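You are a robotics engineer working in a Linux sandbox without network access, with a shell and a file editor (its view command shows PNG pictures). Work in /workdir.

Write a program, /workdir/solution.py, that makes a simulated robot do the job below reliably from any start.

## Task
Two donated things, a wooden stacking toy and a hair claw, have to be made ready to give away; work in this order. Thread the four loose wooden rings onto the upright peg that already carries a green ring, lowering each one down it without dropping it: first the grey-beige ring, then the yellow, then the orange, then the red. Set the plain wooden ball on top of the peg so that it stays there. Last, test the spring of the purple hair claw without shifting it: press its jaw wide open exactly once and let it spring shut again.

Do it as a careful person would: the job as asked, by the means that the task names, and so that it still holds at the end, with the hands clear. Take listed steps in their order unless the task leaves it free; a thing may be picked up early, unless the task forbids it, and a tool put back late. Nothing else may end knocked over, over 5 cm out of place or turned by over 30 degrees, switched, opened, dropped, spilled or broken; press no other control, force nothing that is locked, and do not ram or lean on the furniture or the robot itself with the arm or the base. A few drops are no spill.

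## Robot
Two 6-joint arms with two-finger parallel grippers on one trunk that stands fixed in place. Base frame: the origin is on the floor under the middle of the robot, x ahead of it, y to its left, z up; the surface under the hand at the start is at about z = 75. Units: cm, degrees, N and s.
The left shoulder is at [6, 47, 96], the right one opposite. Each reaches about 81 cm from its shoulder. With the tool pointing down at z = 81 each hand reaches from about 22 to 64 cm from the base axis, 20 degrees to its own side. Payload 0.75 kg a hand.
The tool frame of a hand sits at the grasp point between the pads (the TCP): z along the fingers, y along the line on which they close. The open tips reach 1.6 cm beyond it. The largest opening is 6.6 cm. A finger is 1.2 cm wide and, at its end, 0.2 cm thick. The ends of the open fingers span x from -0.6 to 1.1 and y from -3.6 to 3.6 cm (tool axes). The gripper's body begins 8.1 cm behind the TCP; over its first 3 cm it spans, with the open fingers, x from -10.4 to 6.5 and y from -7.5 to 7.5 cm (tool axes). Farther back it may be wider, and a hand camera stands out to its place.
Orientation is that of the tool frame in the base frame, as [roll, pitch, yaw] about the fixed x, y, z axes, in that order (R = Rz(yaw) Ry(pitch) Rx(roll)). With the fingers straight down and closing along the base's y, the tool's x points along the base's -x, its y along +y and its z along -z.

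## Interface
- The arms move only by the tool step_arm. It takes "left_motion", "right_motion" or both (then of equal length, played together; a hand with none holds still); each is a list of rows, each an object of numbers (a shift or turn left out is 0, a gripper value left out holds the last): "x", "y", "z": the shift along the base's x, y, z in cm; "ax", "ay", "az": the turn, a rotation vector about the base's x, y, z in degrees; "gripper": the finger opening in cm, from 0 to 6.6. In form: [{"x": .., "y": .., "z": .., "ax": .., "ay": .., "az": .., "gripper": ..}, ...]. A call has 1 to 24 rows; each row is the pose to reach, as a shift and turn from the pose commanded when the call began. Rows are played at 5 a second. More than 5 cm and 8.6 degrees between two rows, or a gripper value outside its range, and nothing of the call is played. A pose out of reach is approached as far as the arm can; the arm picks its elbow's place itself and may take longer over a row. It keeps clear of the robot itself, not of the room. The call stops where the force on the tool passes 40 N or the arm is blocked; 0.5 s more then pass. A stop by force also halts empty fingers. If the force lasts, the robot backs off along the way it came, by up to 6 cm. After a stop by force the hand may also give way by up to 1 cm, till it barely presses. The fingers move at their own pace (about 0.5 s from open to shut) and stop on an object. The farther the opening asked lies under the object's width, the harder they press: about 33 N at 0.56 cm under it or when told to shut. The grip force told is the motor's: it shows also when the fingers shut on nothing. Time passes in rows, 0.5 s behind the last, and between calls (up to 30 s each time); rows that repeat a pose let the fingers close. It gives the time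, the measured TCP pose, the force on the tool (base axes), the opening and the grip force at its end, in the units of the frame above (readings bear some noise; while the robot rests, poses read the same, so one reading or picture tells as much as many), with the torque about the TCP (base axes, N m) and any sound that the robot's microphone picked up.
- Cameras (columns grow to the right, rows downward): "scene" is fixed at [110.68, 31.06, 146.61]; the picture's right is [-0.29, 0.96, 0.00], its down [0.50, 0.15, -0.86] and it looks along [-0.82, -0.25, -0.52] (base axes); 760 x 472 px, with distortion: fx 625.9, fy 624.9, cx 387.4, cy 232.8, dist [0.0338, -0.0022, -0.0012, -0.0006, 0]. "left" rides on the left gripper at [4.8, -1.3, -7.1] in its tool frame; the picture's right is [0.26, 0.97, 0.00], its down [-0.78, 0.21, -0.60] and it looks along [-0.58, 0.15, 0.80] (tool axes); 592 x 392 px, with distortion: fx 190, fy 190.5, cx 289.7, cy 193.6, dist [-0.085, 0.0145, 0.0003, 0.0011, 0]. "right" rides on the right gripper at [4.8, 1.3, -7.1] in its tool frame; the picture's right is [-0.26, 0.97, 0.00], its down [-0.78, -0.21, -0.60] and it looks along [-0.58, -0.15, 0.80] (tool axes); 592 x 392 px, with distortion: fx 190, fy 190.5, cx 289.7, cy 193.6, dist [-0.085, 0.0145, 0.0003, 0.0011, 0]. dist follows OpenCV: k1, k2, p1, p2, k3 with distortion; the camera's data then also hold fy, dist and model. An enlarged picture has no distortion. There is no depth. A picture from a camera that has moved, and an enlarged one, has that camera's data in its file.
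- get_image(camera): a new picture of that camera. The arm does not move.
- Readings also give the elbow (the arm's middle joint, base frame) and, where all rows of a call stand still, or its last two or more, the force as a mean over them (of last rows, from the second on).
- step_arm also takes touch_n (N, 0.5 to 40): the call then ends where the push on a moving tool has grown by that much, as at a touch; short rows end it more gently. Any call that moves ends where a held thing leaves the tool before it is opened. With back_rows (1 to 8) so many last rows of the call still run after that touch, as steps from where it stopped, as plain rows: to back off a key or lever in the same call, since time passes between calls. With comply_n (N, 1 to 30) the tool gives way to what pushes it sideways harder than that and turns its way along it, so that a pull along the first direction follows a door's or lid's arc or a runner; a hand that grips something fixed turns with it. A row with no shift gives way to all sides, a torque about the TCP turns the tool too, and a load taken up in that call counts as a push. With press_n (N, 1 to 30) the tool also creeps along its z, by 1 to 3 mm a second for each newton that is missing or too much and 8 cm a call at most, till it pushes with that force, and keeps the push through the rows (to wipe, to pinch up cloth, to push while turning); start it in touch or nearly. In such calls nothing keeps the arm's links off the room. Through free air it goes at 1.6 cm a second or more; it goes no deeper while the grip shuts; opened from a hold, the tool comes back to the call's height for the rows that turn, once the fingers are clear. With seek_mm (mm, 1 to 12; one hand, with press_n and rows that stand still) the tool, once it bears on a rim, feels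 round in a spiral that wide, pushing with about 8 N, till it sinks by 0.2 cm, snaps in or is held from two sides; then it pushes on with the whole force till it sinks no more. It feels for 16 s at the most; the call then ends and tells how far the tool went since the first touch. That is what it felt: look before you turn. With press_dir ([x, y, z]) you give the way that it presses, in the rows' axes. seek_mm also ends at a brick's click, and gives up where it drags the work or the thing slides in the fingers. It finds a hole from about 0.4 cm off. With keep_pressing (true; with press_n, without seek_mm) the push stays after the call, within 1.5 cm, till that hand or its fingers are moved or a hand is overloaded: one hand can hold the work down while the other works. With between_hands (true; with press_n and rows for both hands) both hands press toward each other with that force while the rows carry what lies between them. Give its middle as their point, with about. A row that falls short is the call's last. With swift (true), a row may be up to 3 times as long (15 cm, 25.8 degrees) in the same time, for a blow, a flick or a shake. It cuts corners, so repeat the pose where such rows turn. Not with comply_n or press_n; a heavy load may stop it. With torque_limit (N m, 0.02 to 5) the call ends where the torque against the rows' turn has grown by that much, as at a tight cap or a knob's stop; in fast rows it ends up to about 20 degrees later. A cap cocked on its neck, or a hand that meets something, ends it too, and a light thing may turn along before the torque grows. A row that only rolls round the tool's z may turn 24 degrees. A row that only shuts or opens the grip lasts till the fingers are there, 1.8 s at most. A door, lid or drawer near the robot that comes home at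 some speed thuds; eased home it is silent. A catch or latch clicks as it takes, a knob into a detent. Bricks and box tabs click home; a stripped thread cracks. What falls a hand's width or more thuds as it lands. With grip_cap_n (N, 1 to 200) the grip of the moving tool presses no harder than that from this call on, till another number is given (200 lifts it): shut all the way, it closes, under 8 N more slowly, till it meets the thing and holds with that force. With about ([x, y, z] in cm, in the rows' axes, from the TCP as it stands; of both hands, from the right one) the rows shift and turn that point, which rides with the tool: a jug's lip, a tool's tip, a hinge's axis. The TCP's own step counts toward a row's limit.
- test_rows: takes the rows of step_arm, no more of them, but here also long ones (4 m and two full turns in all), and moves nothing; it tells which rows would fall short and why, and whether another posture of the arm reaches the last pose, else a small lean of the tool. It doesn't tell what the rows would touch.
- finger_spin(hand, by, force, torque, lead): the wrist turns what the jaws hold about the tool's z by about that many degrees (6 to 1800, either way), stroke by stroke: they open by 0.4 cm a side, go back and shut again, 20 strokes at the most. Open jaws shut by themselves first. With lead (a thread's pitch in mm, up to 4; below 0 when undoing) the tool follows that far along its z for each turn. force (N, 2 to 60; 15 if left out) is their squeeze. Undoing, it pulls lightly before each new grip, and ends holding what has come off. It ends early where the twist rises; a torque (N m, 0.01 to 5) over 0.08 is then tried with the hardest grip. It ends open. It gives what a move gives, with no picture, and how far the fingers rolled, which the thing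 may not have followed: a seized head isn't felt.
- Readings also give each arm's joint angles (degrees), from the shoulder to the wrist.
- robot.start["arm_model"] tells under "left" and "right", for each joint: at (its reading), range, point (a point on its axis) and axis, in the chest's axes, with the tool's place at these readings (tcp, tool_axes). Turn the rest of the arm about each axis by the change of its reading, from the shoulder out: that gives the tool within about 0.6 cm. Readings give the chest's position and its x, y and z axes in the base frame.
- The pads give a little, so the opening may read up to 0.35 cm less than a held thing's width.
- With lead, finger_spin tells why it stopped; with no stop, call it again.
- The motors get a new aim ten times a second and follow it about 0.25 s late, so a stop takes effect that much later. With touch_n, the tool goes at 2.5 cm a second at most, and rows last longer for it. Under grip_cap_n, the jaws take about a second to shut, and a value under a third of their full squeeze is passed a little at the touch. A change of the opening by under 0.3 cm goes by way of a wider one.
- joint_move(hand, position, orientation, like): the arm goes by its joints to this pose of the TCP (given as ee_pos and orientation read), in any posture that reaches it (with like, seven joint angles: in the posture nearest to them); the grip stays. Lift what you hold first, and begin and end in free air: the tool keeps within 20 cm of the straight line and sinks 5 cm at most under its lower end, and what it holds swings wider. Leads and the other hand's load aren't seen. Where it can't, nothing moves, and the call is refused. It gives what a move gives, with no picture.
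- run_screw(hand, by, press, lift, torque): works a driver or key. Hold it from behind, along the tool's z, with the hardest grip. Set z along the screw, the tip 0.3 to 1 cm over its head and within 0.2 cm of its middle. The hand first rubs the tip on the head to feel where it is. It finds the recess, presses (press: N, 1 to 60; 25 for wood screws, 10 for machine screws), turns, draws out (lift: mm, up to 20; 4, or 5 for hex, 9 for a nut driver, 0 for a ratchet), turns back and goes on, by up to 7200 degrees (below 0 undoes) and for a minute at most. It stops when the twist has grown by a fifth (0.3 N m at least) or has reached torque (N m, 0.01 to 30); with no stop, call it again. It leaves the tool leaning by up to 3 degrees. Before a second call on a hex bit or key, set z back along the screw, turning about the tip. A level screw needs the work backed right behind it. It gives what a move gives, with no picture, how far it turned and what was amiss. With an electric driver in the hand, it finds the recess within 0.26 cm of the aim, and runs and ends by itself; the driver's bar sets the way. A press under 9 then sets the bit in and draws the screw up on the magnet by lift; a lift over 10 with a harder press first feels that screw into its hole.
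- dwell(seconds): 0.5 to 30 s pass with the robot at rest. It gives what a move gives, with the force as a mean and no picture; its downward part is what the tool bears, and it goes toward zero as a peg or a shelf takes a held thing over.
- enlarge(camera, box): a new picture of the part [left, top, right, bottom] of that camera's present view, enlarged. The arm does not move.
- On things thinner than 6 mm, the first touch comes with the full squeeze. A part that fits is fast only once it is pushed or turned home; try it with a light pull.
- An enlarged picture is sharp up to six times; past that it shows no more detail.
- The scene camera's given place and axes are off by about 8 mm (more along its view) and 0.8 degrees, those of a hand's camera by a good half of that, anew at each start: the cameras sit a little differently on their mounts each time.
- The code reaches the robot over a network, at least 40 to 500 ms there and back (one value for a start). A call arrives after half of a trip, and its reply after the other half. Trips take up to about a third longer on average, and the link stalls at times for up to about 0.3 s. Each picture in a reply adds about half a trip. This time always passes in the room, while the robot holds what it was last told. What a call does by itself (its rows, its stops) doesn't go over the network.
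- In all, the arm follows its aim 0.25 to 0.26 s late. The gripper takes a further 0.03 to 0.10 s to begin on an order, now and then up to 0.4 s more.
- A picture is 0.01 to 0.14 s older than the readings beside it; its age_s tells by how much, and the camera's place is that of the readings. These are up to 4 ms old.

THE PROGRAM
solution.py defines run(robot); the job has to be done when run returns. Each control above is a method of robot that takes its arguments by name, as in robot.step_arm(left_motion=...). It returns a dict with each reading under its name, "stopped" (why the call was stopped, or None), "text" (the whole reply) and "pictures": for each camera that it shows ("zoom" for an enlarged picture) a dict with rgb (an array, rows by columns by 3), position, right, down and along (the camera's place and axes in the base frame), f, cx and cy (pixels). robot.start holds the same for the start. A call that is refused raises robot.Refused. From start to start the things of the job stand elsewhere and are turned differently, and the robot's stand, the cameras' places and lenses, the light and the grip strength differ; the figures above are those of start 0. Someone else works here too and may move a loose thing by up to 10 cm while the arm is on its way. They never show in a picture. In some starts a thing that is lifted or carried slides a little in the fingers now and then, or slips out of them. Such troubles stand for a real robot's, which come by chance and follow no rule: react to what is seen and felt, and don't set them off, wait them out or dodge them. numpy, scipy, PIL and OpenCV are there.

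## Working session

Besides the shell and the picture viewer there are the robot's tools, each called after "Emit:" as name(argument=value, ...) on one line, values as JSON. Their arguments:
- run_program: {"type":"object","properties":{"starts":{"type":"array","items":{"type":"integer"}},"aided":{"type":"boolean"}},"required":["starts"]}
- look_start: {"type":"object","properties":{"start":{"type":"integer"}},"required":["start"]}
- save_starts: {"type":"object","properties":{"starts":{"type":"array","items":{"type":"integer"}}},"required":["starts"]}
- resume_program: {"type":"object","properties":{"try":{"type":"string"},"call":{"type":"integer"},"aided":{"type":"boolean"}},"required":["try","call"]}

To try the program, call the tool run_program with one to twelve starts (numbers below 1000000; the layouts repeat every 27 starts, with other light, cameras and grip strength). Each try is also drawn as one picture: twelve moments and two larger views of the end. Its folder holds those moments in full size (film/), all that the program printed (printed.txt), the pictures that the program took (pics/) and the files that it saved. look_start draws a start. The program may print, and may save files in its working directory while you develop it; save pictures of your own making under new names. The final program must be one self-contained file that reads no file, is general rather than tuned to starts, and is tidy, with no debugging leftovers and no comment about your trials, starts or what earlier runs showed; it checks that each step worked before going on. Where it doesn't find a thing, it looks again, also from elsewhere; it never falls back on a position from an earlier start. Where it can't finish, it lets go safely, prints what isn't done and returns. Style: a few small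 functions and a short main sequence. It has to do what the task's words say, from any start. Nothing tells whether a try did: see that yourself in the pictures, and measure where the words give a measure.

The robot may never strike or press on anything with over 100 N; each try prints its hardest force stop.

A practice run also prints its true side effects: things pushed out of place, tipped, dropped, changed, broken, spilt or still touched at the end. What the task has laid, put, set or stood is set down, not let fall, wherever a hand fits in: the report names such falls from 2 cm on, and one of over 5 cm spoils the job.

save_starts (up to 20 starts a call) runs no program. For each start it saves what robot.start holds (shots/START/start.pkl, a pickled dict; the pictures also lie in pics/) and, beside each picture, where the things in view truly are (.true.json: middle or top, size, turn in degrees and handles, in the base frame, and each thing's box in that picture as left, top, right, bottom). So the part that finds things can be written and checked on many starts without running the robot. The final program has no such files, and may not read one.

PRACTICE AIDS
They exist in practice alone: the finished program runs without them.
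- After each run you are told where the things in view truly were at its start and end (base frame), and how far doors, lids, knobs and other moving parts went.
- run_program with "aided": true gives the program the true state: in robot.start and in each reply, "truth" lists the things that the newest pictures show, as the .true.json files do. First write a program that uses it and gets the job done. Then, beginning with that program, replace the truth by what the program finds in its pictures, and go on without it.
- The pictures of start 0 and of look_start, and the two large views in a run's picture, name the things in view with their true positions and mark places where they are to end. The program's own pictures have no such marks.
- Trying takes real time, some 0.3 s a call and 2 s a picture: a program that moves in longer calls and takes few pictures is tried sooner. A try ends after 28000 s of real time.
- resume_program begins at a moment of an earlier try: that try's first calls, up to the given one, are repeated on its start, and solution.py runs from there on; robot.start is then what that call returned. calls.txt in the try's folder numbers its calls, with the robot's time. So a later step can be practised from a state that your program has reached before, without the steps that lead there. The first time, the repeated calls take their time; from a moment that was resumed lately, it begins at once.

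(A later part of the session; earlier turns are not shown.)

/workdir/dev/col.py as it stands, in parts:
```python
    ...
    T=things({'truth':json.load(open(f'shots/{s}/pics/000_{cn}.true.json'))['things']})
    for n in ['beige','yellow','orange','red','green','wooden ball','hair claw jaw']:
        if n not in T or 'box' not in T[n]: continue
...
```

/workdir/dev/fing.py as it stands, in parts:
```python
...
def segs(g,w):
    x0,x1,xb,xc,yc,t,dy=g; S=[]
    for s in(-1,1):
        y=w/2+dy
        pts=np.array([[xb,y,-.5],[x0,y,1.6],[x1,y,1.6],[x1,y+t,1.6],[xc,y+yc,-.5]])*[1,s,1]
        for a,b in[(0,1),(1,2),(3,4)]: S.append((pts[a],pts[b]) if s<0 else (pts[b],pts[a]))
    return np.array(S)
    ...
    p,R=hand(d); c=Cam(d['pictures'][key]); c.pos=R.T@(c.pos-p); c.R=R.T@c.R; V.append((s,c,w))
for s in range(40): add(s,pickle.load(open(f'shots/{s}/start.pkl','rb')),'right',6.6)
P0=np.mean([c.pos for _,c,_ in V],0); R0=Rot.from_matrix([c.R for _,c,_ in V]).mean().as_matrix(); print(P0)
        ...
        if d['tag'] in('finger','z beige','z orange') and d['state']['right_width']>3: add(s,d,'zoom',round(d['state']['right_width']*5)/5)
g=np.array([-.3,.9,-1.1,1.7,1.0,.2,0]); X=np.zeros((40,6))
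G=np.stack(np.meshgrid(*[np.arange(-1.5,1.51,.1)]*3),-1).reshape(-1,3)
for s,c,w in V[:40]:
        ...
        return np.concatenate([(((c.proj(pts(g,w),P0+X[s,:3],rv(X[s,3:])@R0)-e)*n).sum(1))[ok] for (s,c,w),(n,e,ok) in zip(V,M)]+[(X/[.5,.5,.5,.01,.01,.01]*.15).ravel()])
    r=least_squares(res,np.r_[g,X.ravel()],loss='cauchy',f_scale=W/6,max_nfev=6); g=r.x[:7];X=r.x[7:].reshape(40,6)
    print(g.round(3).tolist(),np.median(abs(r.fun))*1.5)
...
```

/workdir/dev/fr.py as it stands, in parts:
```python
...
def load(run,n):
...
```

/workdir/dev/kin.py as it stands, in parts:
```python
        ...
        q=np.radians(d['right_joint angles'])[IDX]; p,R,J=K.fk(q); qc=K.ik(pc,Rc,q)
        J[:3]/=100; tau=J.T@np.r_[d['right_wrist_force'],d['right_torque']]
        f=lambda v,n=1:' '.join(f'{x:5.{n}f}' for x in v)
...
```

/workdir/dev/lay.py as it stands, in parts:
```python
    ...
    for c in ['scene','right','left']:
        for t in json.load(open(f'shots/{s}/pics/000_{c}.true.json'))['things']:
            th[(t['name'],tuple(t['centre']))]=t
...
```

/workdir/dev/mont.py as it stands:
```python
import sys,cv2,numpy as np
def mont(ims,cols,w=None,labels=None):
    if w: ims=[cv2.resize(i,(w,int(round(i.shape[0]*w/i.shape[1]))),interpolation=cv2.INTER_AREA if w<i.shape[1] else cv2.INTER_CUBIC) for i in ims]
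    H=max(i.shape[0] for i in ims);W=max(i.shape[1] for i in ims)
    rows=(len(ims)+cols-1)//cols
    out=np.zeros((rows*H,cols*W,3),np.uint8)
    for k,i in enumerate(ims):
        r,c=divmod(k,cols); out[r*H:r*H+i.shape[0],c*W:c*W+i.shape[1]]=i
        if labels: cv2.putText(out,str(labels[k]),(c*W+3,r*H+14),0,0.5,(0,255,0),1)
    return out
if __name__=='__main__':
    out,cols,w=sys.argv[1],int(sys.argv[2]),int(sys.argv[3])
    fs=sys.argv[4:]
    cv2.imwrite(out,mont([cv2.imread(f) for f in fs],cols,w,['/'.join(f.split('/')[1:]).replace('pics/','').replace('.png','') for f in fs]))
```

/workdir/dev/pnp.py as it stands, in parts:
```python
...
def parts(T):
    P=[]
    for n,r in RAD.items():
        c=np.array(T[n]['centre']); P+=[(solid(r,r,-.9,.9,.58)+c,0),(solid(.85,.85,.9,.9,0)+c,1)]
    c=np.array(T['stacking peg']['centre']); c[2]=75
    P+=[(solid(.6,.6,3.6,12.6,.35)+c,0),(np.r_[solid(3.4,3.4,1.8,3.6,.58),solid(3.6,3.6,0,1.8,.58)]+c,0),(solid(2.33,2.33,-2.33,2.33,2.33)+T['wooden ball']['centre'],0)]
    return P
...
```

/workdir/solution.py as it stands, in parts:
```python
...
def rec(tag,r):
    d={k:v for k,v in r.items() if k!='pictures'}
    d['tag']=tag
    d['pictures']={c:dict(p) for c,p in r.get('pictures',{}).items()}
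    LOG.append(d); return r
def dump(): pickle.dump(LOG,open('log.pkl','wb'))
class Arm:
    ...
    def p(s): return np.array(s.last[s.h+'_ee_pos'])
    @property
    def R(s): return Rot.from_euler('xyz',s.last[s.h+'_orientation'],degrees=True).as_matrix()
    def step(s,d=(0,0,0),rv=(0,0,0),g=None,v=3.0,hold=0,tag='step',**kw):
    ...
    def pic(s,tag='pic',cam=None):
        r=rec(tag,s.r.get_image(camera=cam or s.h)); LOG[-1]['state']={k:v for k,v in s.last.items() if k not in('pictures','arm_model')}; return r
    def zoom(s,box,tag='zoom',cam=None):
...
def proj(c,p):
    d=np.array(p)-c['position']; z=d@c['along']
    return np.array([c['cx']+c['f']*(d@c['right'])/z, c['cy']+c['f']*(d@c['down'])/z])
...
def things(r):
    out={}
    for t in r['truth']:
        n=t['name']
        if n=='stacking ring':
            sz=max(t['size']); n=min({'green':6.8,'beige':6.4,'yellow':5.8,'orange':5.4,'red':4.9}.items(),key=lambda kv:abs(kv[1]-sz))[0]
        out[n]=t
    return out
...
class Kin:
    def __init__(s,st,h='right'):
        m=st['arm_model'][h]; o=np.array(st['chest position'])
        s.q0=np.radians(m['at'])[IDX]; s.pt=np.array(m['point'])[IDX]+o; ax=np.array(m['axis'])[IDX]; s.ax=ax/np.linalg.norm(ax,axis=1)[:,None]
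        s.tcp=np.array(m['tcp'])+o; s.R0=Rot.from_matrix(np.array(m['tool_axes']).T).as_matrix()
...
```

```bash
cd /workdir; cat runs/007*/out.txt
```

```text
hold 2 relax 1
[-1.0  0.9 -8.0] [ 1.5 -0.3 -1.9] [-1.1 -0.2  0.1] [-0.4  0.5  1.3] [-0.1  0.5  1.8] [-0.3 -0.8 -0.3] [ 0.2  0.3  0.8]
[ 1.5 -0.1 -2.2] [-0.0  0.3  0.3] [-1.7  0.2 -0.3] [ 0.5  0.2  0.6] [ 0.7  0.1  1.1] [-1.0 -0.7  0.7] [-0.2  0.7 -0.3]
[ 0.4 -0.5  0.2] [ 0.7  0.2 -0.0] [ 0.3 -0.7 -0.0] [ 0.1  0.6 -0.1] [ 0.0  0.5 -0.2] [-1.3 -0.9  0.3] [-0.2  1.3 -0.0]
[ 0.8 -0.7 -0.8] [ 0.6 -0.2 -0.4] [ 0.2  0.9  0.6] [-0.6  0.9  0.3] [-0.4  0.8  0.6] [-0.5 -0.6  0.4] [-0.4  0.3  0.1]
hold 5 relax 1
[-0.6 -0.6 -1.8] [ 2.5 -0.6  2.9] [-1.1  0.7 -1.4] [ 0.5 -0.5  0.5] [ 0.1 -0.5  0.3] [-0.7  0.1  0.2] [-0.6 -0.6 -1.2]
[ 0.4  1.4 -0.4] [ 0.6 -0.2  0.2] [ 0.1 -0.4 -0.7] [ 0.3  0.3  0.3] [ 0.3 -0.1  0.5] [-1.2  0.8  1.1] [ 0.1  0.4 -0.3]
[-0.0 -2.1 -1.0] [ 0.7  0.2  1.2] [-0.1  0.2  0.0] [ 0.0  0.5  0.0] [ 0.1  0.5  0.2] [-1.6 -0.8 -1.0] [ 1.0  0.6 -0.9]
[ 1.3  0.3  0.6] [-1.1 -0.2 -1.4] [ 0.9  0.3  1.0] [ 0.3 -0.1  0.3] [ 0.2 -0.2  0.4] [-2.6 -0.5 -0.3] [ 1.5  0.6 -0.1]
hold 3 relax 4
[ 1.3 -0.9 -0.2] [-0.4  0.1 -1.1] [-0.7 -0.0 -0.6] [ 0.7  0.0  1.4] [ 0.7  0.0  1.7] [-1.7  0.1  0.8] [-0.4 -0.3 -0.5]
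[ 1.1 -0.2 -0.7] [ 0.8  0.0  0.7] [-0.3  0.2  0.4] [-0.4  0.6 -0.4] [-0.3  0.5 -0.1] [ 0.1  0.1  1.1] [-0.6 -0.6 -0.2]
[ 1.6 -0.4 -1.0] [-0.8 -0.4 -0.2] [ 0.9 -0.4  1.2] [-0.0  0.8 -0.8] [-0.1  0.8 -0.7] [-1.0 -0.1  1.5] [ 0.5  0.8 -0.3]
[-0.1 -0.6 -0.7] [ 0.1  0.3 -0.3] [-0.4 -0.0 -0.2] [ 0.9  0.2  0.5] [ 0.7  0.1  0.4] [-1.0  0.4 -0.9] [ 0.4 -0.5  0.8]
```

```bash
cd /workdir; sed -i 's/x0,x1,xb,xc,yc,t,dy=g/x0,x1,xb,xc,yc,t,dy,yb=g/; s/\[\[xb,y,-.5\]/[[xb,y+yb,-.5]/; s/g=np.array(\[-.3,.9,-1.1,1.7,1.0,.2,0\])/g=np.array([-.25,.75,-.81,1.3,.75,.17,.02,.12])/; s/x\[:7\]/x[:8]/g; s/x\[7:\]/x[8:]/g; s/-1.5,1.51,.1/-1.8,1.81,.12/; s/max_nfev=6/max_nfev=12,x_scale="jac"/' dev/fing.py; python3 dev/fing.py
```

```text
[ 4.81  1.27 -7.04]
[-0.243, 0.748, -0.83, 1.286, 0.763, 0.177, 0.001, 0.133] 0.2281011156695909
[-0.209, 0.762, -0.902, 1.227, 1.008, 0.221, -0.006, 0.179] 0.14748050806561686
[-0.094, 0.87, -0.804, 1.311, 1.1, 0.236, -0.009, 0.187] 0.1467417160882421
[-0.099, 0.864, -0.807, 1.303, 1.105, 0.24, -0.009, 0.186] 0.12039441207887078
[-0.01 -0.04  0.05] [0.34 0.29 0.49] [0.92 0.81 1.31] [-0.19 -0.1  -0.1 ] [0.34 0.32 0.43] [[-0.06 -0.15  1.27  0.    0.   -0.  ]
 [-0.02 -0.26 -0.14  0.    0.   -0.  ]]
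```

View /workdir/view/a.png

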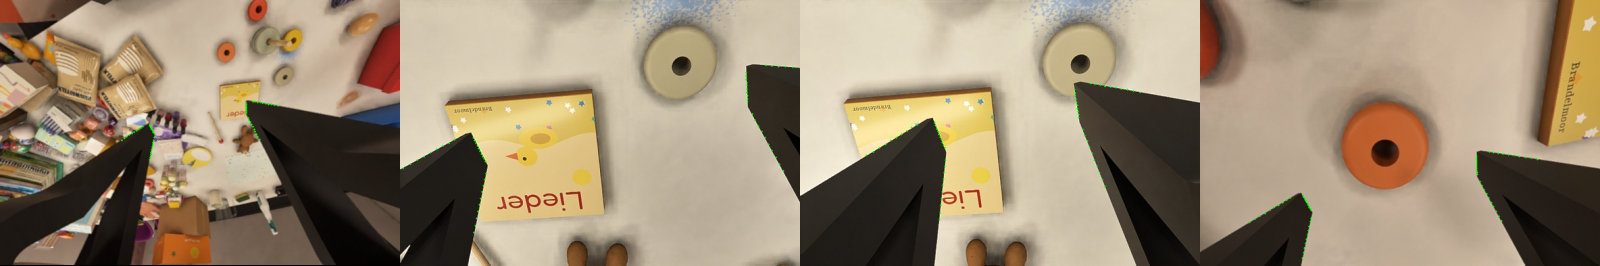

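```bash
cd /workdir; cat > dev/core.py <<'E'
"""Thread the rings and the ball onto the stacking peg, then test the hair claw's spring.

Things are found by fitting their outlines to pictures. The right hand does the work and is
guided by its own camera, which is calibrated on the fingertips and on the upright peg.
Lengths are in cm, angles in degrees.
"""
from collections import namedtuple

import cv2
import numpy as np
from scipy.spatial.transform import Rotation

UP = np.array([0.0, 0.0, 1.0])
TABLE_Z, CARRY_Z, OPEN = 75.0, 93.0, 6.6
RING_RADIUS = {"grey-beige": 3.2, "yellow": 2.9, "orange": 2.7, "red": 2.45}
RING_HEIGHT, HOLE_RADIUS, BALL_RADIUS, PEG_HEIGHT = 1.8, 0.85, 2.33, 12.6
# Lowest and highest hue, saturation and brightness, with the table as white.
COLOURS = {"grey-beige": [(28, 0.07, 0.35), (80, 0.38, 1.3)], "green": [(35, 0.04, 0.2), (120, 0.4, 0.98)],
           "yellow": [(40, 0.5, 0.35), (60, 1, 2)], "orange": [(17, 0.5, 0.35), (31, 1, 2)],
           "red": [(2, 0.52, 0.3), (17, 1, 2)], "wood": [(22, 0.2, 0.35), (46, 0.72, 2)],
           "purple": [(235, 0.12, 0.05), (310, 0.8, 1.2)], "black": [(0, 0, 0), (360, 1, 0.42)]}

Part = namedtuple("Part", "points colour hollow loose", defaults=(False, False))


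class Failed(Exception):
    """A step that could not be done."""


# ---------------------------------------------------------------- geometry

def norm(vector):
    return float(np.linalg.norm(vector))


def unit(vector):
    return vector / np.linalg.norm(vector, axis=-1, keepdims=True)


def angle(a, b):
    return np.degrees(np.arctan2(norm(np.cross(a, b)), a @ b))


def turn(vector):
    return Rotation.from_rotvec(vector, degrees=True).as_matrix()


def hand_axes(heading, lean):
    """Fingers down, with their tips swung by `lean` toward `heading`; the camera looks that way."""
    return turn([0, 0, heading]) @ turn([0, -lean, 0]) @ np.diag([-1.0, 1.0, -1.0])


class Pose:
    def __init__(self, pos, axes=np.eye(3)):
        self.pos, self.axes = np.array(pos, float), axes

    def __call__(self, points):
        return np.asarray(points) @ self.axes.T + self.pos

    def __matmul__(self, other):
        return Pose(self(other.pos), self.axes @ other.axes)

    def __add__(self, shift):
        return Pose(self.pos + shift, self.axes)

    def inverse(self):
        return Pose(-self.pos @ self.axes, self.axes.T)

    def moved(self, step):
        """Shifted by step[:3] and turned on the spot by step[3:]."""
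        return Pose(self.pos + step[:3], turn(step[3:]) @ self.axes)

    def step_to(self, other):
        return np.r_[other.pos - self.pos, Rotation.from_matrix(other.axes @ self.axes.T).as_rotvec(degrees=True)]


# ---------------------------------------------------------------- shapes: lists of convex parts, the uppermost first

def lathe(radius, low, high, rounding):
    """Surface points of an upright cylinder with rounded edges."""
    around = np.linspace(0, 2 * np.pi, 96, endpoint=False)
    arc = np.linspace(0, np.pi / 2, 1 + int(12 * rounding ** 0.5))
    radii, rise = radius - rounding * (1 - np.cos(arc)), rounding * (1 - np.sin(arc))
    return np.concatenate([np.c_[r * np.cos(around), r * np.sin(around), np.full(96, z)]
                           for r, z in zip(np.r_[radii, radii], np.r_[low + rise, high - rise])])


def ring_shape(name):
    half = RING_HEIGHT / 2
    return [Part(lathe(HOLE_RADIUS, half, half, 0), name, hollow=True),
            Part(lathe(RING_RADIUS[name], -half, half, 0.58), name)]


def peg_shape(rings):
    """The peg, from its tip, with these rings above the green one. Rings have play on it."""
    discs = [(3.6, "green"), (3.4, "green")] + [(RING_RADIUS[name], name) for name in rings]
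    levels = np.arange(len(discs) + 1) * RING_HEIGHT - PEG_HEIGHT
    stack = [Part(lathe(radius, levels[i], levels[i + 1], 0.58), colour, loose=i > 0)
             for i, (radius, colour) in enumerate(discs)]
    return [Part(lathe(0.6, levels[-1] - 0.3, 0, 0.35), "wood")] + stack[::-1]


def finger_shape(width, length):
    """The last `length` cm of both fingers, in the tool frame."""
    tip = np.array([[-0.1, -0.01, 1.6], [0.864, -0.01, 1.6], [0.864, 0.23, 1.6], [-0.1, 0.23, 1.6]])
    flare = np.array([[-0.337, 0.089, -1], [0.209, 0.089, -1], [0.209, 0.412, -1], [-0.337, 0.412, -1]])
    finger = np.r_[tip, tip + length * flare] + [0, width / 2, 0]
    return [Part(finger * [1, side, 1], "black") for side in (1, -1)]


BALL_SHAPE = [Part(lathe(BALL_RADIUS, -BALL_RADIUS, BALL_RADIUS, BALL_RADIUS), "wood")]
# Balls (x, y, z, radius) that cover the open hand, in the tool frame.
HAND_BULK = np.array([(x, side * y, z, r) for side in (1, -1) for x, y, z, r in
                      [(0.4, 3.4, 1.2, 0.5), (0.3, 3.9, -0.5, 1), (0.2, 4.5, -2.5, 1.6), (0, 5.1, -4.5, 2.3),
                       (0, 5.1, -7, 2.2), (0, 5.5, -10, 2.8), (0, 2, -10, 3.3)]]
                     + [(5.4, 1.4, -7.9, 1.7), (-7.5, 0, -12.5, 3.8), (0, 0, -15, 3.5)])


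# ---------------------------------------------------------------- seeing

def table_colour(rgb):
    pixels = rgb[::3, ::3].reshape(-1, 3).astype(np.float32)
    pale = pixels[pixels.min(1) > np.maximum(0.62 * pixels.max(1), 55)]
    if len(pale) < 100:
        return np.float32([200, 200, 200])
    return np.median(pale[pale.sum(1) >= np.percentile(pale.sum(1), 30)], axis=0)


def sample(image, pixels):
    flat = pixels.reshape(len(pixels), -1, 2).astype(np.float32)
    values = cv2.remap(image, flat, None, cv2.INTER_LINEAR, borderMode=cv2.BORDER_REPLICATE)
    return values.reshape(pixels.shape[:-1] + image.shape[2:])


class View:
    """A picture, the pose of its camera and the parts that stand in the way."""

    def __init__(self, picture, pose, tint, in_front=()):
        self.pose = pose
        self.focal = np.array([picture["f"], picture.get("fy", picture["f"])])
        self.centre = np.array([picture["cx"], picture["cy"]])
        self.rgb = picture["rgb"]
        if "dist" in picture:
            lens = np.r_[np.c_[np.diag(self.focal), self.centre], [UP]]
            self.rgb = cv2.undistort(self.rgb, lens, np.array(picture["dist"], float))
        white = tint * table_colour(self.rgb).sum() / tint.sum()
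        balanced = cv2.GaussianBlur(self.rgb.astype(np.float32), (0, 0), 0.7) / white
        self.hsv = cv2.cvtColor(balanced, cv2.COLOR_RGB2HSV)
        self.lab = cv2.cvtColor(0.75 * balanced, cv2.COLOR_RGB2Lab) * np.float32([1, 1.5, 1.5])
        self.masks = {name: cv2.inRange(self.hsv, *np.array(limits, float)) / np.float32(255)
                      for name, limits in COLOURS.items()}
        self.hidden = np.ones(self.rgb.shape[:2], np.uint8)
        self.hidden[4:-4, 4:-4] = 0
        for points in in_front:
            self.cover(self.hidden, points)

    def project(self, points):
        local = self.pose.inverse()(points)
        return local[..., :2] / np.maximum(local[..., 2:], 0.5) * self.focal + self.centre

    def cover(self, mask, points):
        hull = cv2.convexHull(np.round(self.project(points)).astype(np.int32))
        cv2.fillConvexPoly(mask, hull, 1)
        cv2.polylines(mask, [hull], True, 1, 4)

    def outline(self, shape, pose):
        """Points along the shape's outline: place, outward normal in the picture, part, whether in sight."""
        covered, found = np.zeros_like(self.hidden), []
        for index, part in enumerate(shape):
            points = pose(part.points)
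            hull = cv2.convexHull(self.project(points).astype(np.float32), returnPoints=False)[:, 0]
            corners = points[np.r_[hull, hull[0]]]
            sides = np.diff(self.project(corners), axis=0) + 1e-9
            run = np.r_[0, np.cumsum(np.hypot(*sides.T))]
            stops = np.linspace(0, run[-1], int(np.clip(run[-1] / 4, 20, 100)), endpoint=False)
            places = np.stack([np.interp(stops, run, column) for column in corners.T], axis=1)
            normals = unit(sides[np.searchsorted(run, stops, "right") - 1, ::-1]) * [1, -1]
            free = sample(covered, self.project(places)) == 0
            found.append((places[free], normals[free] * (-1 if part.hollow else 1), np.full(free.sum(), index)))
            if not part.hollow:
                self.cover(covered, points)
        places, normals, parts = (np.concatenate(column) for column in zip(*found))
        return places, normals, parts, sample(self.hidden, self.project(places)) == 0

    def likeness(self, shape, pose, steps, margin):
        """For each step from the pose: how well the right colour ends within `margin` of the outline."""
        places, normals, parts, _ = self.outline(shape, pose)
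        moved = (places - pose.pos) @ turn(steps[:, 3:]).transpose(0, 2, 1) + (pose.pos + steps[:, :3])[:, None]
        pixels = self.project(moved)
        across = normals * max(1.5, margin * self.focal[0] / norm(places.mean(0) - self.pose.pos))
        contrast = np.linalg.norm(sample(self.lab, pixels - across) - sample(self.lab, pixels + across), axis=2)
        score = np.minimum(contrast / 14, 1)
        for index in np.unique(parts):
            score[:, parts == index] *= sample(self.masks[shape[index].colour], (pixels - across)[:, parts == index])
        return np.where(sample(self.hidden, pixels), 0.25, score).mean(1)

    def search(self, shape, pose, spread):
        """The likeliest pose within about `spread` of this one, by ever narrower sampling."""
        random, covariance = np.random.default_rng(0), np.diag(spread ** 2)
        for margin in (0.5, 0.45, 0.35, 0.25, 0.18, 0.12, 0.08):
            steps = random.multivariate_normal(np.zeros(6), covariance, 1200)
            steps[:200] *= 0.3
            best = steps[np.argsort(-self.likeness(shape, pose, steps, margin))[:30]]
            pose, covariance = pose.moved(best[0]), np.cov(best.T) + np.diag((0.03 * spread) ** 2)
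        return pose

    def edges(self, pixels, normals, reach):
        """How far along each normal the nearest clear edge lies, and whether there is one."""
        offsets = np.arange(-reach - 1.5, reach + 1.6, 0.5)
        lines = pixels[:, None] + offsets[:, None] * normals[:, None]
        along = (normals[:, ::-1] * [1, -1])[:, None]
        profile = sum(sample(self.lab, lines + shift * along) for shift in (-1, 0, 1)) / 3
        slope = np.linalg.norm(profile[:, 4:] - profile[:, :-4], axis=2)
        before, here, after, offsets = slope[:, :-2], slope[:, 1:-1], slope[:, 2:], offsets[3:-3]
        peaks = here * (here >= before) * (here >= after) * np.exp(-0.5 * (offsets / reach) ** 2)
        exact = offsets + 0.25 * (after - before) / np.maximum(2 * here - before - after, 1e-6)
        chosen = np.arange(len(pixels)), peaks.argmax(1)
        return exact[chosen], peaks[chosen] > 1.5

    def refine(self, shape, pose, expected, spread):
        """Lay the outline on the picture's edges. Gives the pose and the share of the outline that agrees."""
        for reach in (5, 4, 3, 2.5, 2.5, 2.5):
            places, normals, parts, seen = self.outline(shape, pose)
            firm = np.array([not part.loose for part in shape])[parts]
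            if (seen & firm).sum() < max(12, 0.3 * firm.sum()):
                return pose, 0.0
            places, normals, parts = places[seen & firm], normals[seen & firm], parts[seen & firm]
            pixels, local = self.project(places), pose.inverse()(places)
            gaps, clear = self.edges(pixels, normals, reach)
            slopes = np.stack([((self.project(pose.moved(step)(local)) - pixels) * normals).sum(1) * 1e3
                               for step in np.eye(6) * 1e-3], axis=1)
            step, prior = np.zeros(6), spread ** -2.0
            for _ in range(6):
                weights = clear / (1 + ((gaps - slopes @ step) * 6 / reach) ** 2)
                step = np.linalg.solve(slopes.T * weights @ slopes + np.diag(prior),
                                       slopes.T * weights @ gaps + prior * pose.step_to(expected))
            pose = pose.moved(step)
        agree = clear & (abs(gaps - slopes @ step) < 1)
        return pose, float(agree.mean())

    def fit(self, shape, expected, shift, tilt, spin=0.01):
        """The shape's pose near the expected one, or None where the picture does not show it."""
        spread = np.r_[np.broadcast_to(shift, 3), tilt, tilt, spin]
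        pose, share = self.refine(shape, self.search(shape, expected, spread), expected, spread)
        if share > 0.6 and self.likeness(shape, pose, np.zeros((1, 6)), 0.25)[0] > 0.4:
            return pose
        return None

    def find(self, shape, height):
        """Search the whole table within reach for a shape whose origin lies `height` above it."""
        grid = np.arange(-4, 4, 0.4)
        steps = np.array([(x, y, 0, 0, 0, 0) for x in grid for y in grid])
        spots = []
        for cell in (Pose([x, y, TABLE_Z + height]) for x in range(18, 76, 8) for y in range(-54, 20, 8)):
            if not sample(self.hidden, self.project(cell.pos + steps[:, :3])).all():
                scores = self.likeness(shape, cell, steps, 0.45)
                spots.append((scores.max(), cell.moved(steps[scores.argmax()])))
        for score, spot in sorted(spots, key=lambda spot: -spot[0])[:3]:
            pose = self.fit(shape, spot, 0.6, 3) if score > 0.4 else None
            if pose:
                return pose
        return None


# ---------------------------------------------------------------- moving

class Arm:
    """One arm: its pose, its camera and moves that make up for the friction in its joints."""

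    def __init__(self, robot, side):
        self.robot, self.side, self.reading = robot, side, robot.start
        model = robot.start["arm_model"][side]
        joints = np.array([model["point"][i] for i in (1, 3, 5)] + [model["tcp"]])
        self.shoulder = joints[0] + robot.start["chest position"]
        self.links = np.linalg.norm(np.diff(joints, axis=0), axis=1)
        self.skew = np.eye(3)  # turns the hand's axes as read into the true ones
        self.lens = robot.start["pictures"][side]
        self.tint = table_colour(self.lens["rgb"])
        self.mount = self.pose.inverse() @ camera_pose(self.lens)

    @property
    def pose(self):
        axes = Rotation.from_euler("xyz", self.reading[self.side + "_orientation"], degrees=True).as_matrix()
        return Pose(self.reading[self.side + "_ee_pos"], self.skew @ axes)

    @property
    def width(self):
        return self.reading[self.side + "_width"]

    def bearing(self, place):
        return np.degrees(np.arctan2(*(place - self.shoulder)[1::-1]))

    def joints(self, pose):
        """A point on each joint's axis, and those axes, with the hand at this pose."""
        upper, fore, hand = self.links
        fingers = self.skew.T @ pose.axes[:, 2]
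        wrist = pose.pos - hand * fingers
        span, outward = norm(wrist - self.shoulder), unit(wrist - self.shoulder)
        level = unit(np.cross(UP, outward))
        along = (span ** 2 + upper ** 2 - fore ** 2) / (2 * span)
        elbow = self.shoulder + along * outward + max(upper ** 2 - along ** 2, 4) ** 0.5 * np.cross(outward, level)
        forearm = unit(wrist - elbow)
        return (np.array([self.shoulder, self.shoulder, elbow, wrist, wrist, wrist]),
                np.array([UP, level, level, forearm, unit(np.cross(forearm, fingers)), fingers]))

    def strain(self, pose):
        """Zero for an easy pose; more with the arm stretched or the wrist straight; infinite out of reach."""
        points, axes = self.joints(pose)
        slack = self.links[:2].sum() - norm(points[3] - self.shoulder)
        bend = angle(axes[3], axes[5])
        if slack < 1 or not 15 < bend < 120 or angle(axes[2], axes[4]) > 110 or angle(axes[4], pose.axes[:, 1]) > 155:
            return np.inf
        return max(0, 3.5 - slack) + max(0, 35 - bend) / 6

    def lead(self, pose, step):
        """How far the command has to run ahead for the joints to follow this step."""
        points, axes = self.joints(pose)
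        jacobian = np.r_[np.radians(np.cross(axes, pose.pos - points)).T, axes.T]
        levers = np.hypot(*(pose.pos - points).T[:2])
        play = np.array([0.12, 0.019 * levers[1], 0.014 * levers[2], 0.15, 0.1, 0])
        return jacobian @ (play * np.clip(np.linalg.lstsq(jacobian, step, rcond=None)[0] / 0.1, -1, 1))

    def play(self, steps, widths=(), **options):
        rows = [dict(zip(("x", "y", "z", "ax", "ay", "az"), map(float, step))) for step in steps]
        for row, width in zip(rows, widths):
            row["gripper"] = float(width)
        self.reading = self.robot.step_arm(**{self.side + "_motion": rows}, **options)
        return not self.reading["stopped"]

    def move(self, goal, pace=2.5):
        """Go straight to the goal at `pace` cm a row. False if the move was stopped."""
        start = self.pose
        step = start.step_to(goal)
        count = int(max(norm(step[:3]) / pace, norm(step[3:]) / 5.5)) + 1
        if count > 20:
            return self.move(start.moved(step / 2), pace) and self.move(goal, pace)
        rows = [part + self.lead(start.moved(part), step) for part in np.linspace(step / count, step, count)]
        return self.play(rows + [rows[-1]] * 2 + [step])

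    def settle(self, goal, within=0.07, pace=1.0):
        """Move, and correct until the readings are that near the goal (twice that in height)."""
        for _ in range(6):
            if norm((goal.pos - self.pose.pos) * [1, 1, 0.5]) < within:
                break
            if not self.move(goal, pace):
                return False
        return True

    def rise(self):
        return self.pose.pos[2] > CARRY_Z - 1 or self.move(overhead(self.pose), 1.5)

    def travel(self, goal):
        """Go up, then across to above the goal, never turning the wrist through its dead zone."""
        if not self.rise():
            return False
        ends = self.pose, overhead(goal)
        twists = [(np.degrees(np.arctan2(-end.axes[0, 1], end.axes[1, 1])) - self.bearing(end.pos) + 180) % 360 - 180
                  for end in ends]
        middle = (ends[0].pos + ends[1].pos) / 2
        lean = np.mean([angle(end.axes[:, 2], -UP) for end in ends])
        between = Pose(middle, hand_axes(self.bearing(middle) + np.mean(twists), lean))
        return (abs(twists[0] - twists[1]) < 60 or self.move(between)) and self.move(ends[1])

    def grip(self, width, rows=3, **options):
        widths = np.r_[np.linspace(min(self.width, OPEN), width, rows + 1)[1:], [width] * 4].clip(0, OPEN)
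        return self.play(np.zeros((len(widths), 6)), widths, **options)

    def picture(self, points=None):
        """A picture from the hand's camera, enlarged around these points if any are given."""
        if points is None:
            return self.robot.get_image(camera=self.side)["pictures"][self.side]
        return enlarged(self.robot, self.side, self.pose @ self.mount, points)

    def look(self, points=None):
        fingers = [self.pose(part.points) for part in finger_shape(self.width, 6)]
        return View(self.picture(points), self.pose @ self.mount, self.tint, fingers)


def overhead(pose):
    return pose + UP * max(0, CARRY_Z - pose.pos[2])


def camera_pose(picture):
    axes = np.array([picture["right"], picture["down"], picture["along"]]).T
    return Pose(picture["position"], Rotation.from_matrix(axes).as_matrix())


def around(place, radius):
    return place + radius * np.r_[np.eye(3), -np.eye(3)]


def enlarged(robot, camera, pose, points):
    lens = robot.start["pictures"][camera]
    local, size = pose.inverse()(points), np.array(lens["rgb"].shape[1::-1])
    pixels = local[:, :2] / np.maximum(local[:, 2:], 1) * lens["f"] + [lens["cx"], lens["cy"]]
    low = np.clip(pixels.min(0), 0, size - 60)
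    box = np.r_[low, np.clip(pixels.max(0), low + 60, size)]
    return robot.enlarge(camera=camera, box=[int(edge) for edge in box])["pictures"]["zoom"]
E
cat > dev/job.py <<'E'


# ---------------------------------------------------------------- the job

class Job:
    def __init__(self, robot):
        self.robot, self.arm = robot, Arm(robot, "right")
        self.places = {}  # where each thing on the table was last seen
        self.stacked = []

    def shape(self, name):
        if name == "peg":
            return peg_shape([ring for ring in self.stacked if ring in RING_RADIUS])
        return BALL_SHAPE if name == "ball" else ring_shape(name)

    @staticmethod
    def height(name):
        return {"peg": PEG_HEIGHT, "ball": 2.2}.get(name, RING_HEIGHT / 2)

    def scene(self):
        lens = self.robot.start["pictures"]["scene"]
        table = np.array([(x, y, TABLE_Z + 3) for x in (18, 68) for y in (-48, 12)])
        picture = enlarged(self.robot, "scene", camera_pose(lens), table)
        return View(picture, camera_pose(lens), table_colour(lens["rgb"]))

    def views(self):
        """Views of the table: from the fixed camera, then from the hand at one lookout after another."""
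        yield self.scene()
        for x, y in ((30, -28), (42, -12), (24, -14), (46, -34), (22, -42)):
            place = np.array([x, y, 102])
            self.arm.travel(Pose(place, hand_axes(self.arm.bearing(place), 20)))
            yield self.arm.look()
            yield self.scene()

    def locate(self, names):
        missing = list(names)
        for view in self.views():
            for name in list(missing):
                pose = view.find(self.shape(name), self.height(name))
                if pose:
                    self.places[name] = Pose(pose.pos)
                    missing.remove(name)
            if not missing:
                return
        raise Failed("cannot find: " + ", ".join(missing))

    def clearance(self, hand, skip):
        """The gap between the hand at this pose and the nearest thing, each taken as an upright cylinder."""
        balls, gaps = hand(HAND_BULK[:, :3]), [np.inf]
        for name, pose in self.places.items():
            if name == "peg":
                cylinders = [(0.6, PEG_HEIGHT), (3.6, RING_HEIGHT * (2 + len(self.stacked)))]
            else:
                cylinders = [(RING_RADIUS.get(name, BALL_RADIUS), 2 * self.height(name))]
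            for radius, top in cylinders if name != skip else ():
                aside = np.hypot(*(balls - pose.pos).T[:2]) - radius
                gaps.append(min(np.hypot(aside.clip(0), (balls[:, 2] - TABLE_Z - top).clip(0)) - HAND_BULK[:, 3]))
        return min(gaps)

    def approach(self, name, place, leans):
        """The hand's axes for working at this place: within easy reach and clear of the other things."""
        options = []
        for lean in leans:
            for twist in range(-150, 151, 10):
                hand = Pose(place, hand_axes(self.arm.bearing(place) + twist, lean))
                strain = max(self.arm.strain(hand), self.arm.strain(overhead(hand)))
                crowding = max(0, 3 - self.clearance(hand, name)) ** 2
                options.append((strain + crowding + abs(lean - 25) / 10 + abs(twist) / 100, hand.axes))
        cost, axes = min(options, key=lambda option: option[0])
        if cost == np.inf:
            raise Failed(f"{name} is out of reach")
        return axes

    def see(self, name, shift):
        """Measure a thing with the hand's camera, within about `shift` of where it was last seen."""
        shape, expected = self.shape(name), self.places[name]
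        extent = np.concatenate([around(point, 0.5 + 1.5 * shift) for part in shape for point in expected(part.points[::37])])
        pose = self.arm.look(extent).fit(shape, expected, shift, 0.01 if name == "ball" else 3)
        if pose:
            self.places[name] = pose
        return pose

    def calibrate_mount(self):
        """Find where the camera sits on the hand from the fingertips in its picture."""
        arm, spread = self.arm, np.array([0.6, 0.6, 0.7, 0.4, 0.4, 0.4])
        view = View(arm.picture(arm.pose([(1.5, -4.6, 1.6), (1.5, 4.6, 1.6), (-1.5, 0, 1.6), (-1.5, -4.6, 1.6)])), arm.mount, arm.tint)
        shape, nominal = finger_shape(OPEN, 4), Pose([0, 0, 0])
        pose, share = view.refine(shape, view.search(shape, nominal, spread), nominal, spread)
        if share > 0.5:
            arm.mount = pose.inverse() @ arm.mount
        return share > 0.5

    def calibrate_skew(self):
        """Find how the hand is truly turned, from the upright peg seen at both ends of a sideways move."""
        arm, seen = self.arm, []
        tip = self.places["peg"].pos
        axes = hand_axes(arm.bearing(tip), 20)
        for side, shift in ((-5, 2), (5, 1)):
            arm.travel(Pose(tip + 7 * UP + side * axes[:, 1], axes))
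            seen.append((arm.pose.pos, self.see("peg", shift)))
            if not seen[-1][1]:
                return False
        (here, first), (there, second) = seen
        apparent = (first.pos - here) - (second.pos - there)
        upright = unit(first.axes[:, 2] + second.axes[:, 2])
        fix, _ = Rotation.align_vectors([UP, unit(there - here)], [upright, unit(apparent)], [5, 1])
        if norm(fix.apply(apparent) - (there - here)) > 0.6 or fix.magnitude() > np.radians(14):
            return False
        arm.skew = fix.as_matrix() @ arm.skew
        self.places["peg"] = Pose(there + fix.apply(second.pos - there))
        return True

    def prepare(self):
        left = Arm(self.robot, "left")
        if left.pose.pos[1] < 35:
            left.move(Pose([38, 46, 108], hand_axes(0, 0)), 3.5)
        self.locate(["peg", *RING_RADIUS, "ball"])
        tip = self.places["peg"].pos
        self.arm.travel(Pose(tip + 7 * UP, hand_axes(self.arm.bearing(tip), 20)))
        if not self.calibrate_mount():
            raise Failed("mount")
        if not self.calibrate_skew():
            raise Failed("skew")

    def grasp_pose(self, name, axes):
        """The hand's pose for gripping a thing round its middle, with the fingertips just off the table."""
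        up = axes[2]
        depth = 0.6 if name == "ball" else 1.6 + (0.7 + 0.414 * up[0]) / up[2]
        return Pose(self.places[name].pos - axes @ [0.45, 0, depth], axes)

    def pick(self, name):
        """Grip and lift a thing. Gives its pose in the hand, or None."""
        arm = self.arm
        axes = self.approach(name, self.places[name].pos + UP, range(15, 56, 5))
        arm.travel(self.grasp_pose(name, axes))
        for shift, height in ((2, 5), (0.5, 2.2)):
            if not self.see(name, shift):
                return None
            arm.settle(self.grasp_pose(name, axes) + height * UP, within=shift / 5, pace=2)
        if not self.see(name, 0.3):
            return None
        goal = self.grasp_pose(name, axes)
        arm.settle(goal + 1.9 * UP)
        arm.settle(goal, 0.1, 0.5)
        pose = self.see(name, 0.3)
        if not pose or norm(self.grasp_pose(name, axes).pos - arm.pose.pos) > 0.35:
            return None
        arm.grip(0, rows=6)
        return arm.pose.inverse() @ Pose(pose.pos)

    def thread(self, name, held):
        arm, shape = self.arm, self.shape(name)
        lean = angle(held.axes[:, 2], -UP)
        axes = self.approach("peg", self.places["peg"].pos - (0 if name == "ball" else 7) * UP, [lean])
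        ahead = unit(axes[:, 2] * [1, 1, 0])

        def above(gap):
            return Pose(self.places["peg"].pos + gap * UP - axes @ held(-self.height(name) * UP), axes)

        arm.travel(above(3) + 3 * ahead)
        for shift in (1, 0.3):
            arm.settle(above(2) + 3 * ahead, 0.3)
            peg = self.places["peg"]
            view = arm.look(np.r_[around(arm.pose(held.pos), 4), around(peg.pos - 12 * UP, 5)])
            pose = view.fit(shape, arm.pose @ held, 0.3, 0.01 if name == "ball" else 4)
            if not pose:
                raise Failed("lost")
            held = arm.pose.inverse() @ pose
            view.cover(view.hidden, pose(shape[-1].points))
            peg = view.fit(self.shape("peg"), Pose(peg.pos), shift, 1)
            if not peg:
                raise Failed("no peg")
            self.places["peg"] = peg
        arm.settle(above(0.5))
        rest = RING_HEIGHT * (2 + len(self.stacked)) - PEG_HEIGHT
        for gap in [-0.6] + list(np.linspace(-0.6, rest + 0.1, int(-rest / 2.5) + 2)[1:]):
            arm.look(around(arm.pose(held.pos), 5)).fit(shape, arm.pose @ held, 0.3, 0.01 if name == "ball" else 4)
            arm.move(above(gap), 0.5)
        arm.settle(above(rest + 0.1), 0.1)
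        arm.look(around(arm.pose(held.pos), 5)).fit(shape, arm.pose @ held, 0.3, 0.01 if name == "ball" else 4)
        arm.grip(min(OPEN, arm.width + 1.2))
        arm.rise()
        arm.grip(OPEN)
        self.stacked.append(name)
        del self.places[name]


def run(robot):
    job = Job(robot)
    job.prepare()
    for name in [*RING_RADIUS, "ball"]:
        for _ in range(3):
            held = job.pick(name)
            if held:
                break
            job.arm.rise()
            job.locate([name])
        job.thread(name, held)
E
cat > dev/harness.py <<'E'


# ======================= development harness =======================
import pickle as _pk, time as _tm, traceback as _tb, sys as _sys
np.set_printoptions(precision=2,suppress=True,linewidth=200)
_LOG=[]; _OUT=[]; _IMS=[]; _ST={'truth':{},'t':0}
def _say(*a): _OUT.append(f"{len(_LOG)-1:3d} {_ST['t']:5.0f}s "+' '.join(str(x) for x in a))
def _things(r):
    out={}
    for t in r.get('truth') or []:
        n=t['name']
        if n=='stacking ring': n=min({'green':6.8,'grey-beige':6.4,'yellow':5.8,'orange':5.4,'red':4.9}.items(),key=lambda kv:abs(kv[1]-max(t['size'])))[0]
        out[{'stacking peg':'peg','wooden ball':'ball'}.get(n,n)]=t
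    return out
class _Rec:
    def __init__(s,r): s._r=r; s.start=r.start; s.Refused=r.Refused; _LOG.append(('start',{},r.start)); _ST['truth']=_things(r.start)
    def __getattr__(s,n):
        f=getattr(s._r,n)
        def g(**k):
            r=f(**k); _LOG.append((n,k,r)); _ST['t']=r.get('time',_ST['t'])
            if r.get('pictures'): _ST['truth']=_things(r)
            ex=[l for l in r['text'].split('\n') if not l.startswith(('left_','right_','chest','time','right joints allow','left joints allow','taken')) and 'times;' not in l]
            if ex or r.get('stopped'): _say('!!',r.get('stopped'),ex)
            return r
        return g
def _name(shape):
    c=shape[0].colour
    return {'wood':'ball' if len(shape)==1 else 'peg','purple':'claw'}.get(c,c)
_refine=View.refine
def _ref(self,shape,pose,expected,spread,*a,**k):
    out=_refine(self,shape,pose,expected,spread,*a,**k); p,share=out[:2]; n=_name(shape); t=_ST['truth'].get(n); e=''
    if t: e=f"err {p.pos-np.array(t['centre'])-[0,0,6.3*(n=='peg')]} true {t['centre']} tilt {t.get('tilt')}"
    if n=='claw' and 'hair claw jaw' in _ST['truth']: t=_ST['truth']['hair claw jaw']; e=f"err {p.pos-t['pivot']} true {t['pivot']} {t['axis']} now {t['now']}"
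    lk=self.likeness(shape,p,np.zeros((1,6)),.25)[0]; d=expected.step_to(p)
    _say(f"  fit#{len(_IMS)} {n} share {share:.2f} like {lk:.2f} d {d[:3]} {d[3:].round(1)} {e}")
    im=self.rgb[...,::-1].copy(); pl,_,_,seen=self.outline(shape,p)
    for u,s in zip(self.project(pl),seen): cv2.circle(im,tuple(int(round(np.clip(v,-1e4,1e4))) for v in u),1,(0,255,0) if s else (255,0,255),-1)
    cv2.putText(im,f'#{len(_IMS)} c{len(_LOG)-1} {n} {share:.2f} {lk:.2f}',(4,im.shape[0]-8),0,.8,(0,0,255),2)
    _IMS.append(cv2.imencode('.jpg',im)[1])
    return out
View.refine=_ref
def _trace(cls,n):
    f=getattr(cls,n)
    def g(self,*a,**k):
        _say('>',n,*[x for x in a if isinstance(x,(str,int,float,list))]); r=f(self,*a,**k); arm=getattr(self,'arm',self)
        _say('<',n,(r.pos if isinstance(r,Pose) else r),'at',arm.pose.pos,'lean',round(angle(arm.pose.axes[:,2],-UP)),'w',arm.width); return r
    setattr(cls,n,g)
for _n in ['locate','pick','thread','lower','calibrate_mount','calibrate_skew','pinch','test_claw','put_down','check_stack']:
    if hasattr(Job,_n): _trace(Job,_n)
_move=Arm.move
def _mv(self,goal,*a,**k):
    d=goal.pos-self.pose.pos; r=_move(self,goal,*a,**k); _say('    mv',d,'miss',self.pose.pos-goal.pos,'F',self.reading[self.side+'_wrist_force'],'w',self.width); return r
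Arm.move=_mv
_run=run
def run(robot):
    t=_tm.process_time()
    try: _run(_Rec(robot))
    except Exception: _say(_tb.format_exc()); print(_tb.format_exc()[-300:])
    finally:
        _say('cpu',_tm.process_time()-t)
        open('out.txt','w').write('\n'.join(_OUT)+'\n'); _pk.dump(_IMS,open('ims.pkl','wb'))
        if not getattr(robot,'replay',0):
            for i,(n,k,r) in enumerate(_LOG): _LOG[i]=(n,k,{**r,'pictures':{c:{a:b for a,b in p.items() if a!='rgb'} for c,p in r.get('pictures',{}).items()}})
            _pk.dump(_LOG,open('log.pkl','wb'))
E
sed -i "s/if not getattr(robot,'replay',0):/if type(robot).__name__!='Replay':/" dev/harness.py
cat > dev/mk.sh <<'E'
cd /workdir; cat dev/core.py dev/job.py $1 dev/harness.py > solution.py; cat dev/core.py dev/job.py > dev/clean.py; python3 -c "import ast;ast.parse(open('solution.py').read())"
E
cat > dev/ims.py <<'E'
import sys,pickle,cv2
sys.path.insert(0,'dev')
from mont import mont
I=pickle.load(open(sys.argv[1]+'/ims.pkl','rb')); idx=eval('['+sys.argv[2]+']')
cv2.imwrite('view/a.png',mont([cv2.imdecode(I[i],1) for i in idx if i<len(I)],min(len(idx),int(sys.argv[3]) if len(sys.argv)>3 else 4),int(sys.argv[4]) if len(sys.argv)>4 else 400))
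E
cat > dev/t_find.py <<'E'
import sys,json,time,pickle; sys.path.insert(0,'.')
import solution as S, numpy as np
cn=sys.argv[1]; t0=time.time()
for s in eval(sys.argv[2]):
    d=pickle.load(open(f'shots/{s}/start.pkl','rb')); p=d['pictures'][cn]; T={}
    for c in ['scene','right']: T.update(S._things({'truth':json.load(open(f'shots/{s}/pics/000_{c}.true.json'))['things']}))
    S._ST['truth']=T; v=S.View(p,S.camera_pose(p),S.table_colour(p['rgb'])); j=S.Job.__new__(S.Job); j.stacked=[]; o=[]
    for n in ['peg',*S.RING_RADIUS,'ball']:
        k=len(S._OUT); r=v.find(j.shape(n),j.height(n)); w=[l.split() for l in S._OUT[k:]]
        o.append(f"{n[:3]} "+','.join(f'{x[5]}/{x[7]}' for x in w)+(' NONE' if r is None else f" {np.hypot(*(r.pos-T[n]['centre'])[:2]):.1f}"))
    print(s,' | '.join(o))
print(time.time()-t0); pickle.dump(S._IMS,open('view/ims.pkl','wb'))
E
sh dev/mk.sh; python3 dev/t_find.py scene 'range(0,27,2)'
```

```text
0 peg 0.93/0.86 1.2 | gre 0.92/0.97 0.8 | yel 1.00/1.00 1.2 | ora 1.00/0.97 1.6 | red 0.95/1.00 1.5 | bal 1.00/1.00 0.9
2 peg 0.90/0.83 0.6 | gre 0.87/0.96 0.9 | yel 1.00/0.93 0.9 | ora 1.00/0.92 0.9 | red 0.98/0.92 0.9 | bal 1.00/1.00 1.0
4 peg 0.95/0.83 0.5 | gre 0.94/0.98 0.7 | yel 1.00/1.00 0.8 | ora 1.00/1.00 0.8 | red 1.00/1.00 0.8 | bal 0.60/0.65,0.95/1.00 0.7
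6 peg 0.97/0.86 2.8 | gre 0.96/0.93 2.2 | yel 1.00/0.99 2.5 | ora 1.00/0.95 2.6 | red 0.85/0.95 3.1 | bal 1.00/1.00 2.6
8 peg 0.88/0.86 1.0 | gre 0.80/0.99 1.2 | yel 1.00/0.96 1.0 | ora 0.96/0.95 1.2 | red 1.00/0.95 0.9 | bal 0.45/0.96,1.00/1.00 1.2
10 peg 0.88/0.82 3.5 | gre 0.76/0.94 3.1 | yel 1.00/0.94 3.3 | ora 0.93/0.91 3.5 | red 0.85/0.97 3.7 | bal 1.00/1.00 3.1
12 peg 0.94/0.86 0.8 | gre 0.89/0.93 0.4 | yel 1.00/1.00 0.3 | ora 1.00/0.98 0.5 | red 1.00/0.99 0.4 | bal 0.92/1.00 0.2
14 peg 0.93/0.82 0.8 | gre 0.81/0.95 0.8 | yel 1.00/0.99 0.9 | ora 1.00/0.99 0.4 | red 1.00/0.97 0.8 | bal 1.00/1.00 1.3
16 peg 0.88/0.86 1.2 | gre 0.92/0.93 0.7 | yel 1.00/0.97 0.8 | ora 0.95/0.94 0.6 | red 0.88/0.95 0.8 | bal 0.69/0.98 0.7
18 peg 0.90/0.86 2.1 | gre 0.94/0.98 2.6 | yel 1.00/1.00 2.0 | ora 1.00/0.99 1.5 | red 0.77/0.88 1.5 | bal 0.70/1.00 2.9
20 peg 0.97/0.87 0.9 | gre 1.00/1.00 0.6 | yel 1.00/0.97 0.4 | ora 0.88/0.86 1.0 | red 0.82/0.79 0.8 | bal 0.95/1.00 0.3
22 peg 0.83/0.83 1.0 | gre 0.79/0.95 1.2 | yel 0.93/0.99 1.3 | ora 0.82/0.95 1.2 | red 0.78/0.96 1.2 | bal 0.40/0.98,1.00/1.00 1.4
24 peg 1.00/0.85 1.7 | gre 0.85/0.96 1.7 | yel 1.00/0.99 1.7 | ora 0.88/0.89 2.1 | red 0.60/0.69 NONE | bal 1.00/1.00 1.6
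26 peg 0.89/0.82 1.1 | gre 0.87/0.93 0.7 | yel 1.00/1.00 0.6 | ora 0.90/0.84 1.1 | red 1.00/1.00 0.8 | bal 1.00/1.00 0.6
44.1426682472229
```

Emit:
run_program(starts=[0], aided=true)

```text
start 0: the program ran to its end; ended at 126 s after 65 calls; force stops 0; side effects: ring is still touched; picture: runs/008_start0/film.png
truly, at the start (base frame, cm): stacking ring middle [53.7, -21.6, 75.9], turned -84.0 degrees; stacking peg middle [39.0, -28.0, 81.3], turned -90.0 degrees; stacking ring middle [43.4, -19.8, 75.9], turned -9.0 degrees; stacking ring middle [39.0, -39.1, 75.9], turned 85.0 degrees; stacking ring middle [29.3, -25.8, 75.9], turned -129.0 degrees; wooden ball middle [50.8, -2.4, 77.2], turned -67.0 degrees; hair claw jaw middle [35.8, -5.0, 76.7], turned to -0.0 degrees (shut 0.0, open 60.0); packing card middle [47.0, 54.0, 75.0], turned -90.0 degrees; stacking ring middle [39.0, -28.0, 77.7], turned -90.0 degrees; ink pad middle [59.0, 50.0, 75.8], turned -90.0 degrees; rubber stamp middle [57.0, 60.0, 78.9], turned -90.0 degrees; gift box lid middle [54.9, 22.0, 83.9], turned -88.0 degrees; nail polish bottle cap middle [53.1, -61.7, 79.5], turned -90.0 degrees; song book middle [56.1, -38.0, 75.6], turned -102.0 degrees; gift box middle [54.9, 22.0, 79.8], turned -88.0 degrees; nail polish bottle cap middle [52.5, -64.7, 79.5], turned -90.0 degrees
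truly, at the end (base frame, cm): stacking ring middle [38.8, -27.4, 79.6], turned 32.0 degrees; stacking peg middle [39.0, -27.6, 81.3], turned -89.0 degrees; stacking ring middle [43.2, -31.0, 91.6], turned 43.0 degrees; stacking ring middle [39.0, -39.1, 75.9], turned 85.0 degrees; stacking ring middle [29.3, -25.8, 75.9], turned -129.0 degrees; wooden ball middle [50.8, -2.4, 77.2], turned -67.0 degrees; hair claw jaw middle [35.8, -5.0, 76.7], turned to -0.0 degrees (shut 0.0, open 60.0); stacking ring middle [38.9, -27.5, 77.7], turned -89.0 degrees; song book middle [56.1, -38.0, 75.6], turned -102.0 degrees; hair claw middle [33.4, -5.0, 77.2], turned -90.0 degrees; packing card middle [47.0, 54.0, 75.0], turned -90.0 degrees; nail polish bottle cap middle [57.3, -60.5, 79.5], turned -90.0 degrees; xylophone mallet middle [65.1, -49.1, 76.1], turned 5.0 degrees; nail polish bottle middle [57.3, -60.5, 78.6], turned -90.0 degrees; ink pad middle [59.0, 50.0, 75.8], turned -90.0 degrees; rubber stamp middle [57.0, 60.0, 78.9], turned -90.0 degrees
truly, parts that move: hair claw jaw turns from 0 (shut) to 60 (open) degrees: -0 at the start, -0 to -0 on the way, -0 at the end
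   _say('>',n,*[x for x in a if isinstance(x,(str,int,float,list))]); r=f(self,*a,**k); arm=getattr(self,'arm',self)
                                                                         ~^^^^^^^^^^^^^
  File "solution.py", line 570, in thread
    raise Failed("no peg")
<run_path>.Failed: no peg
```

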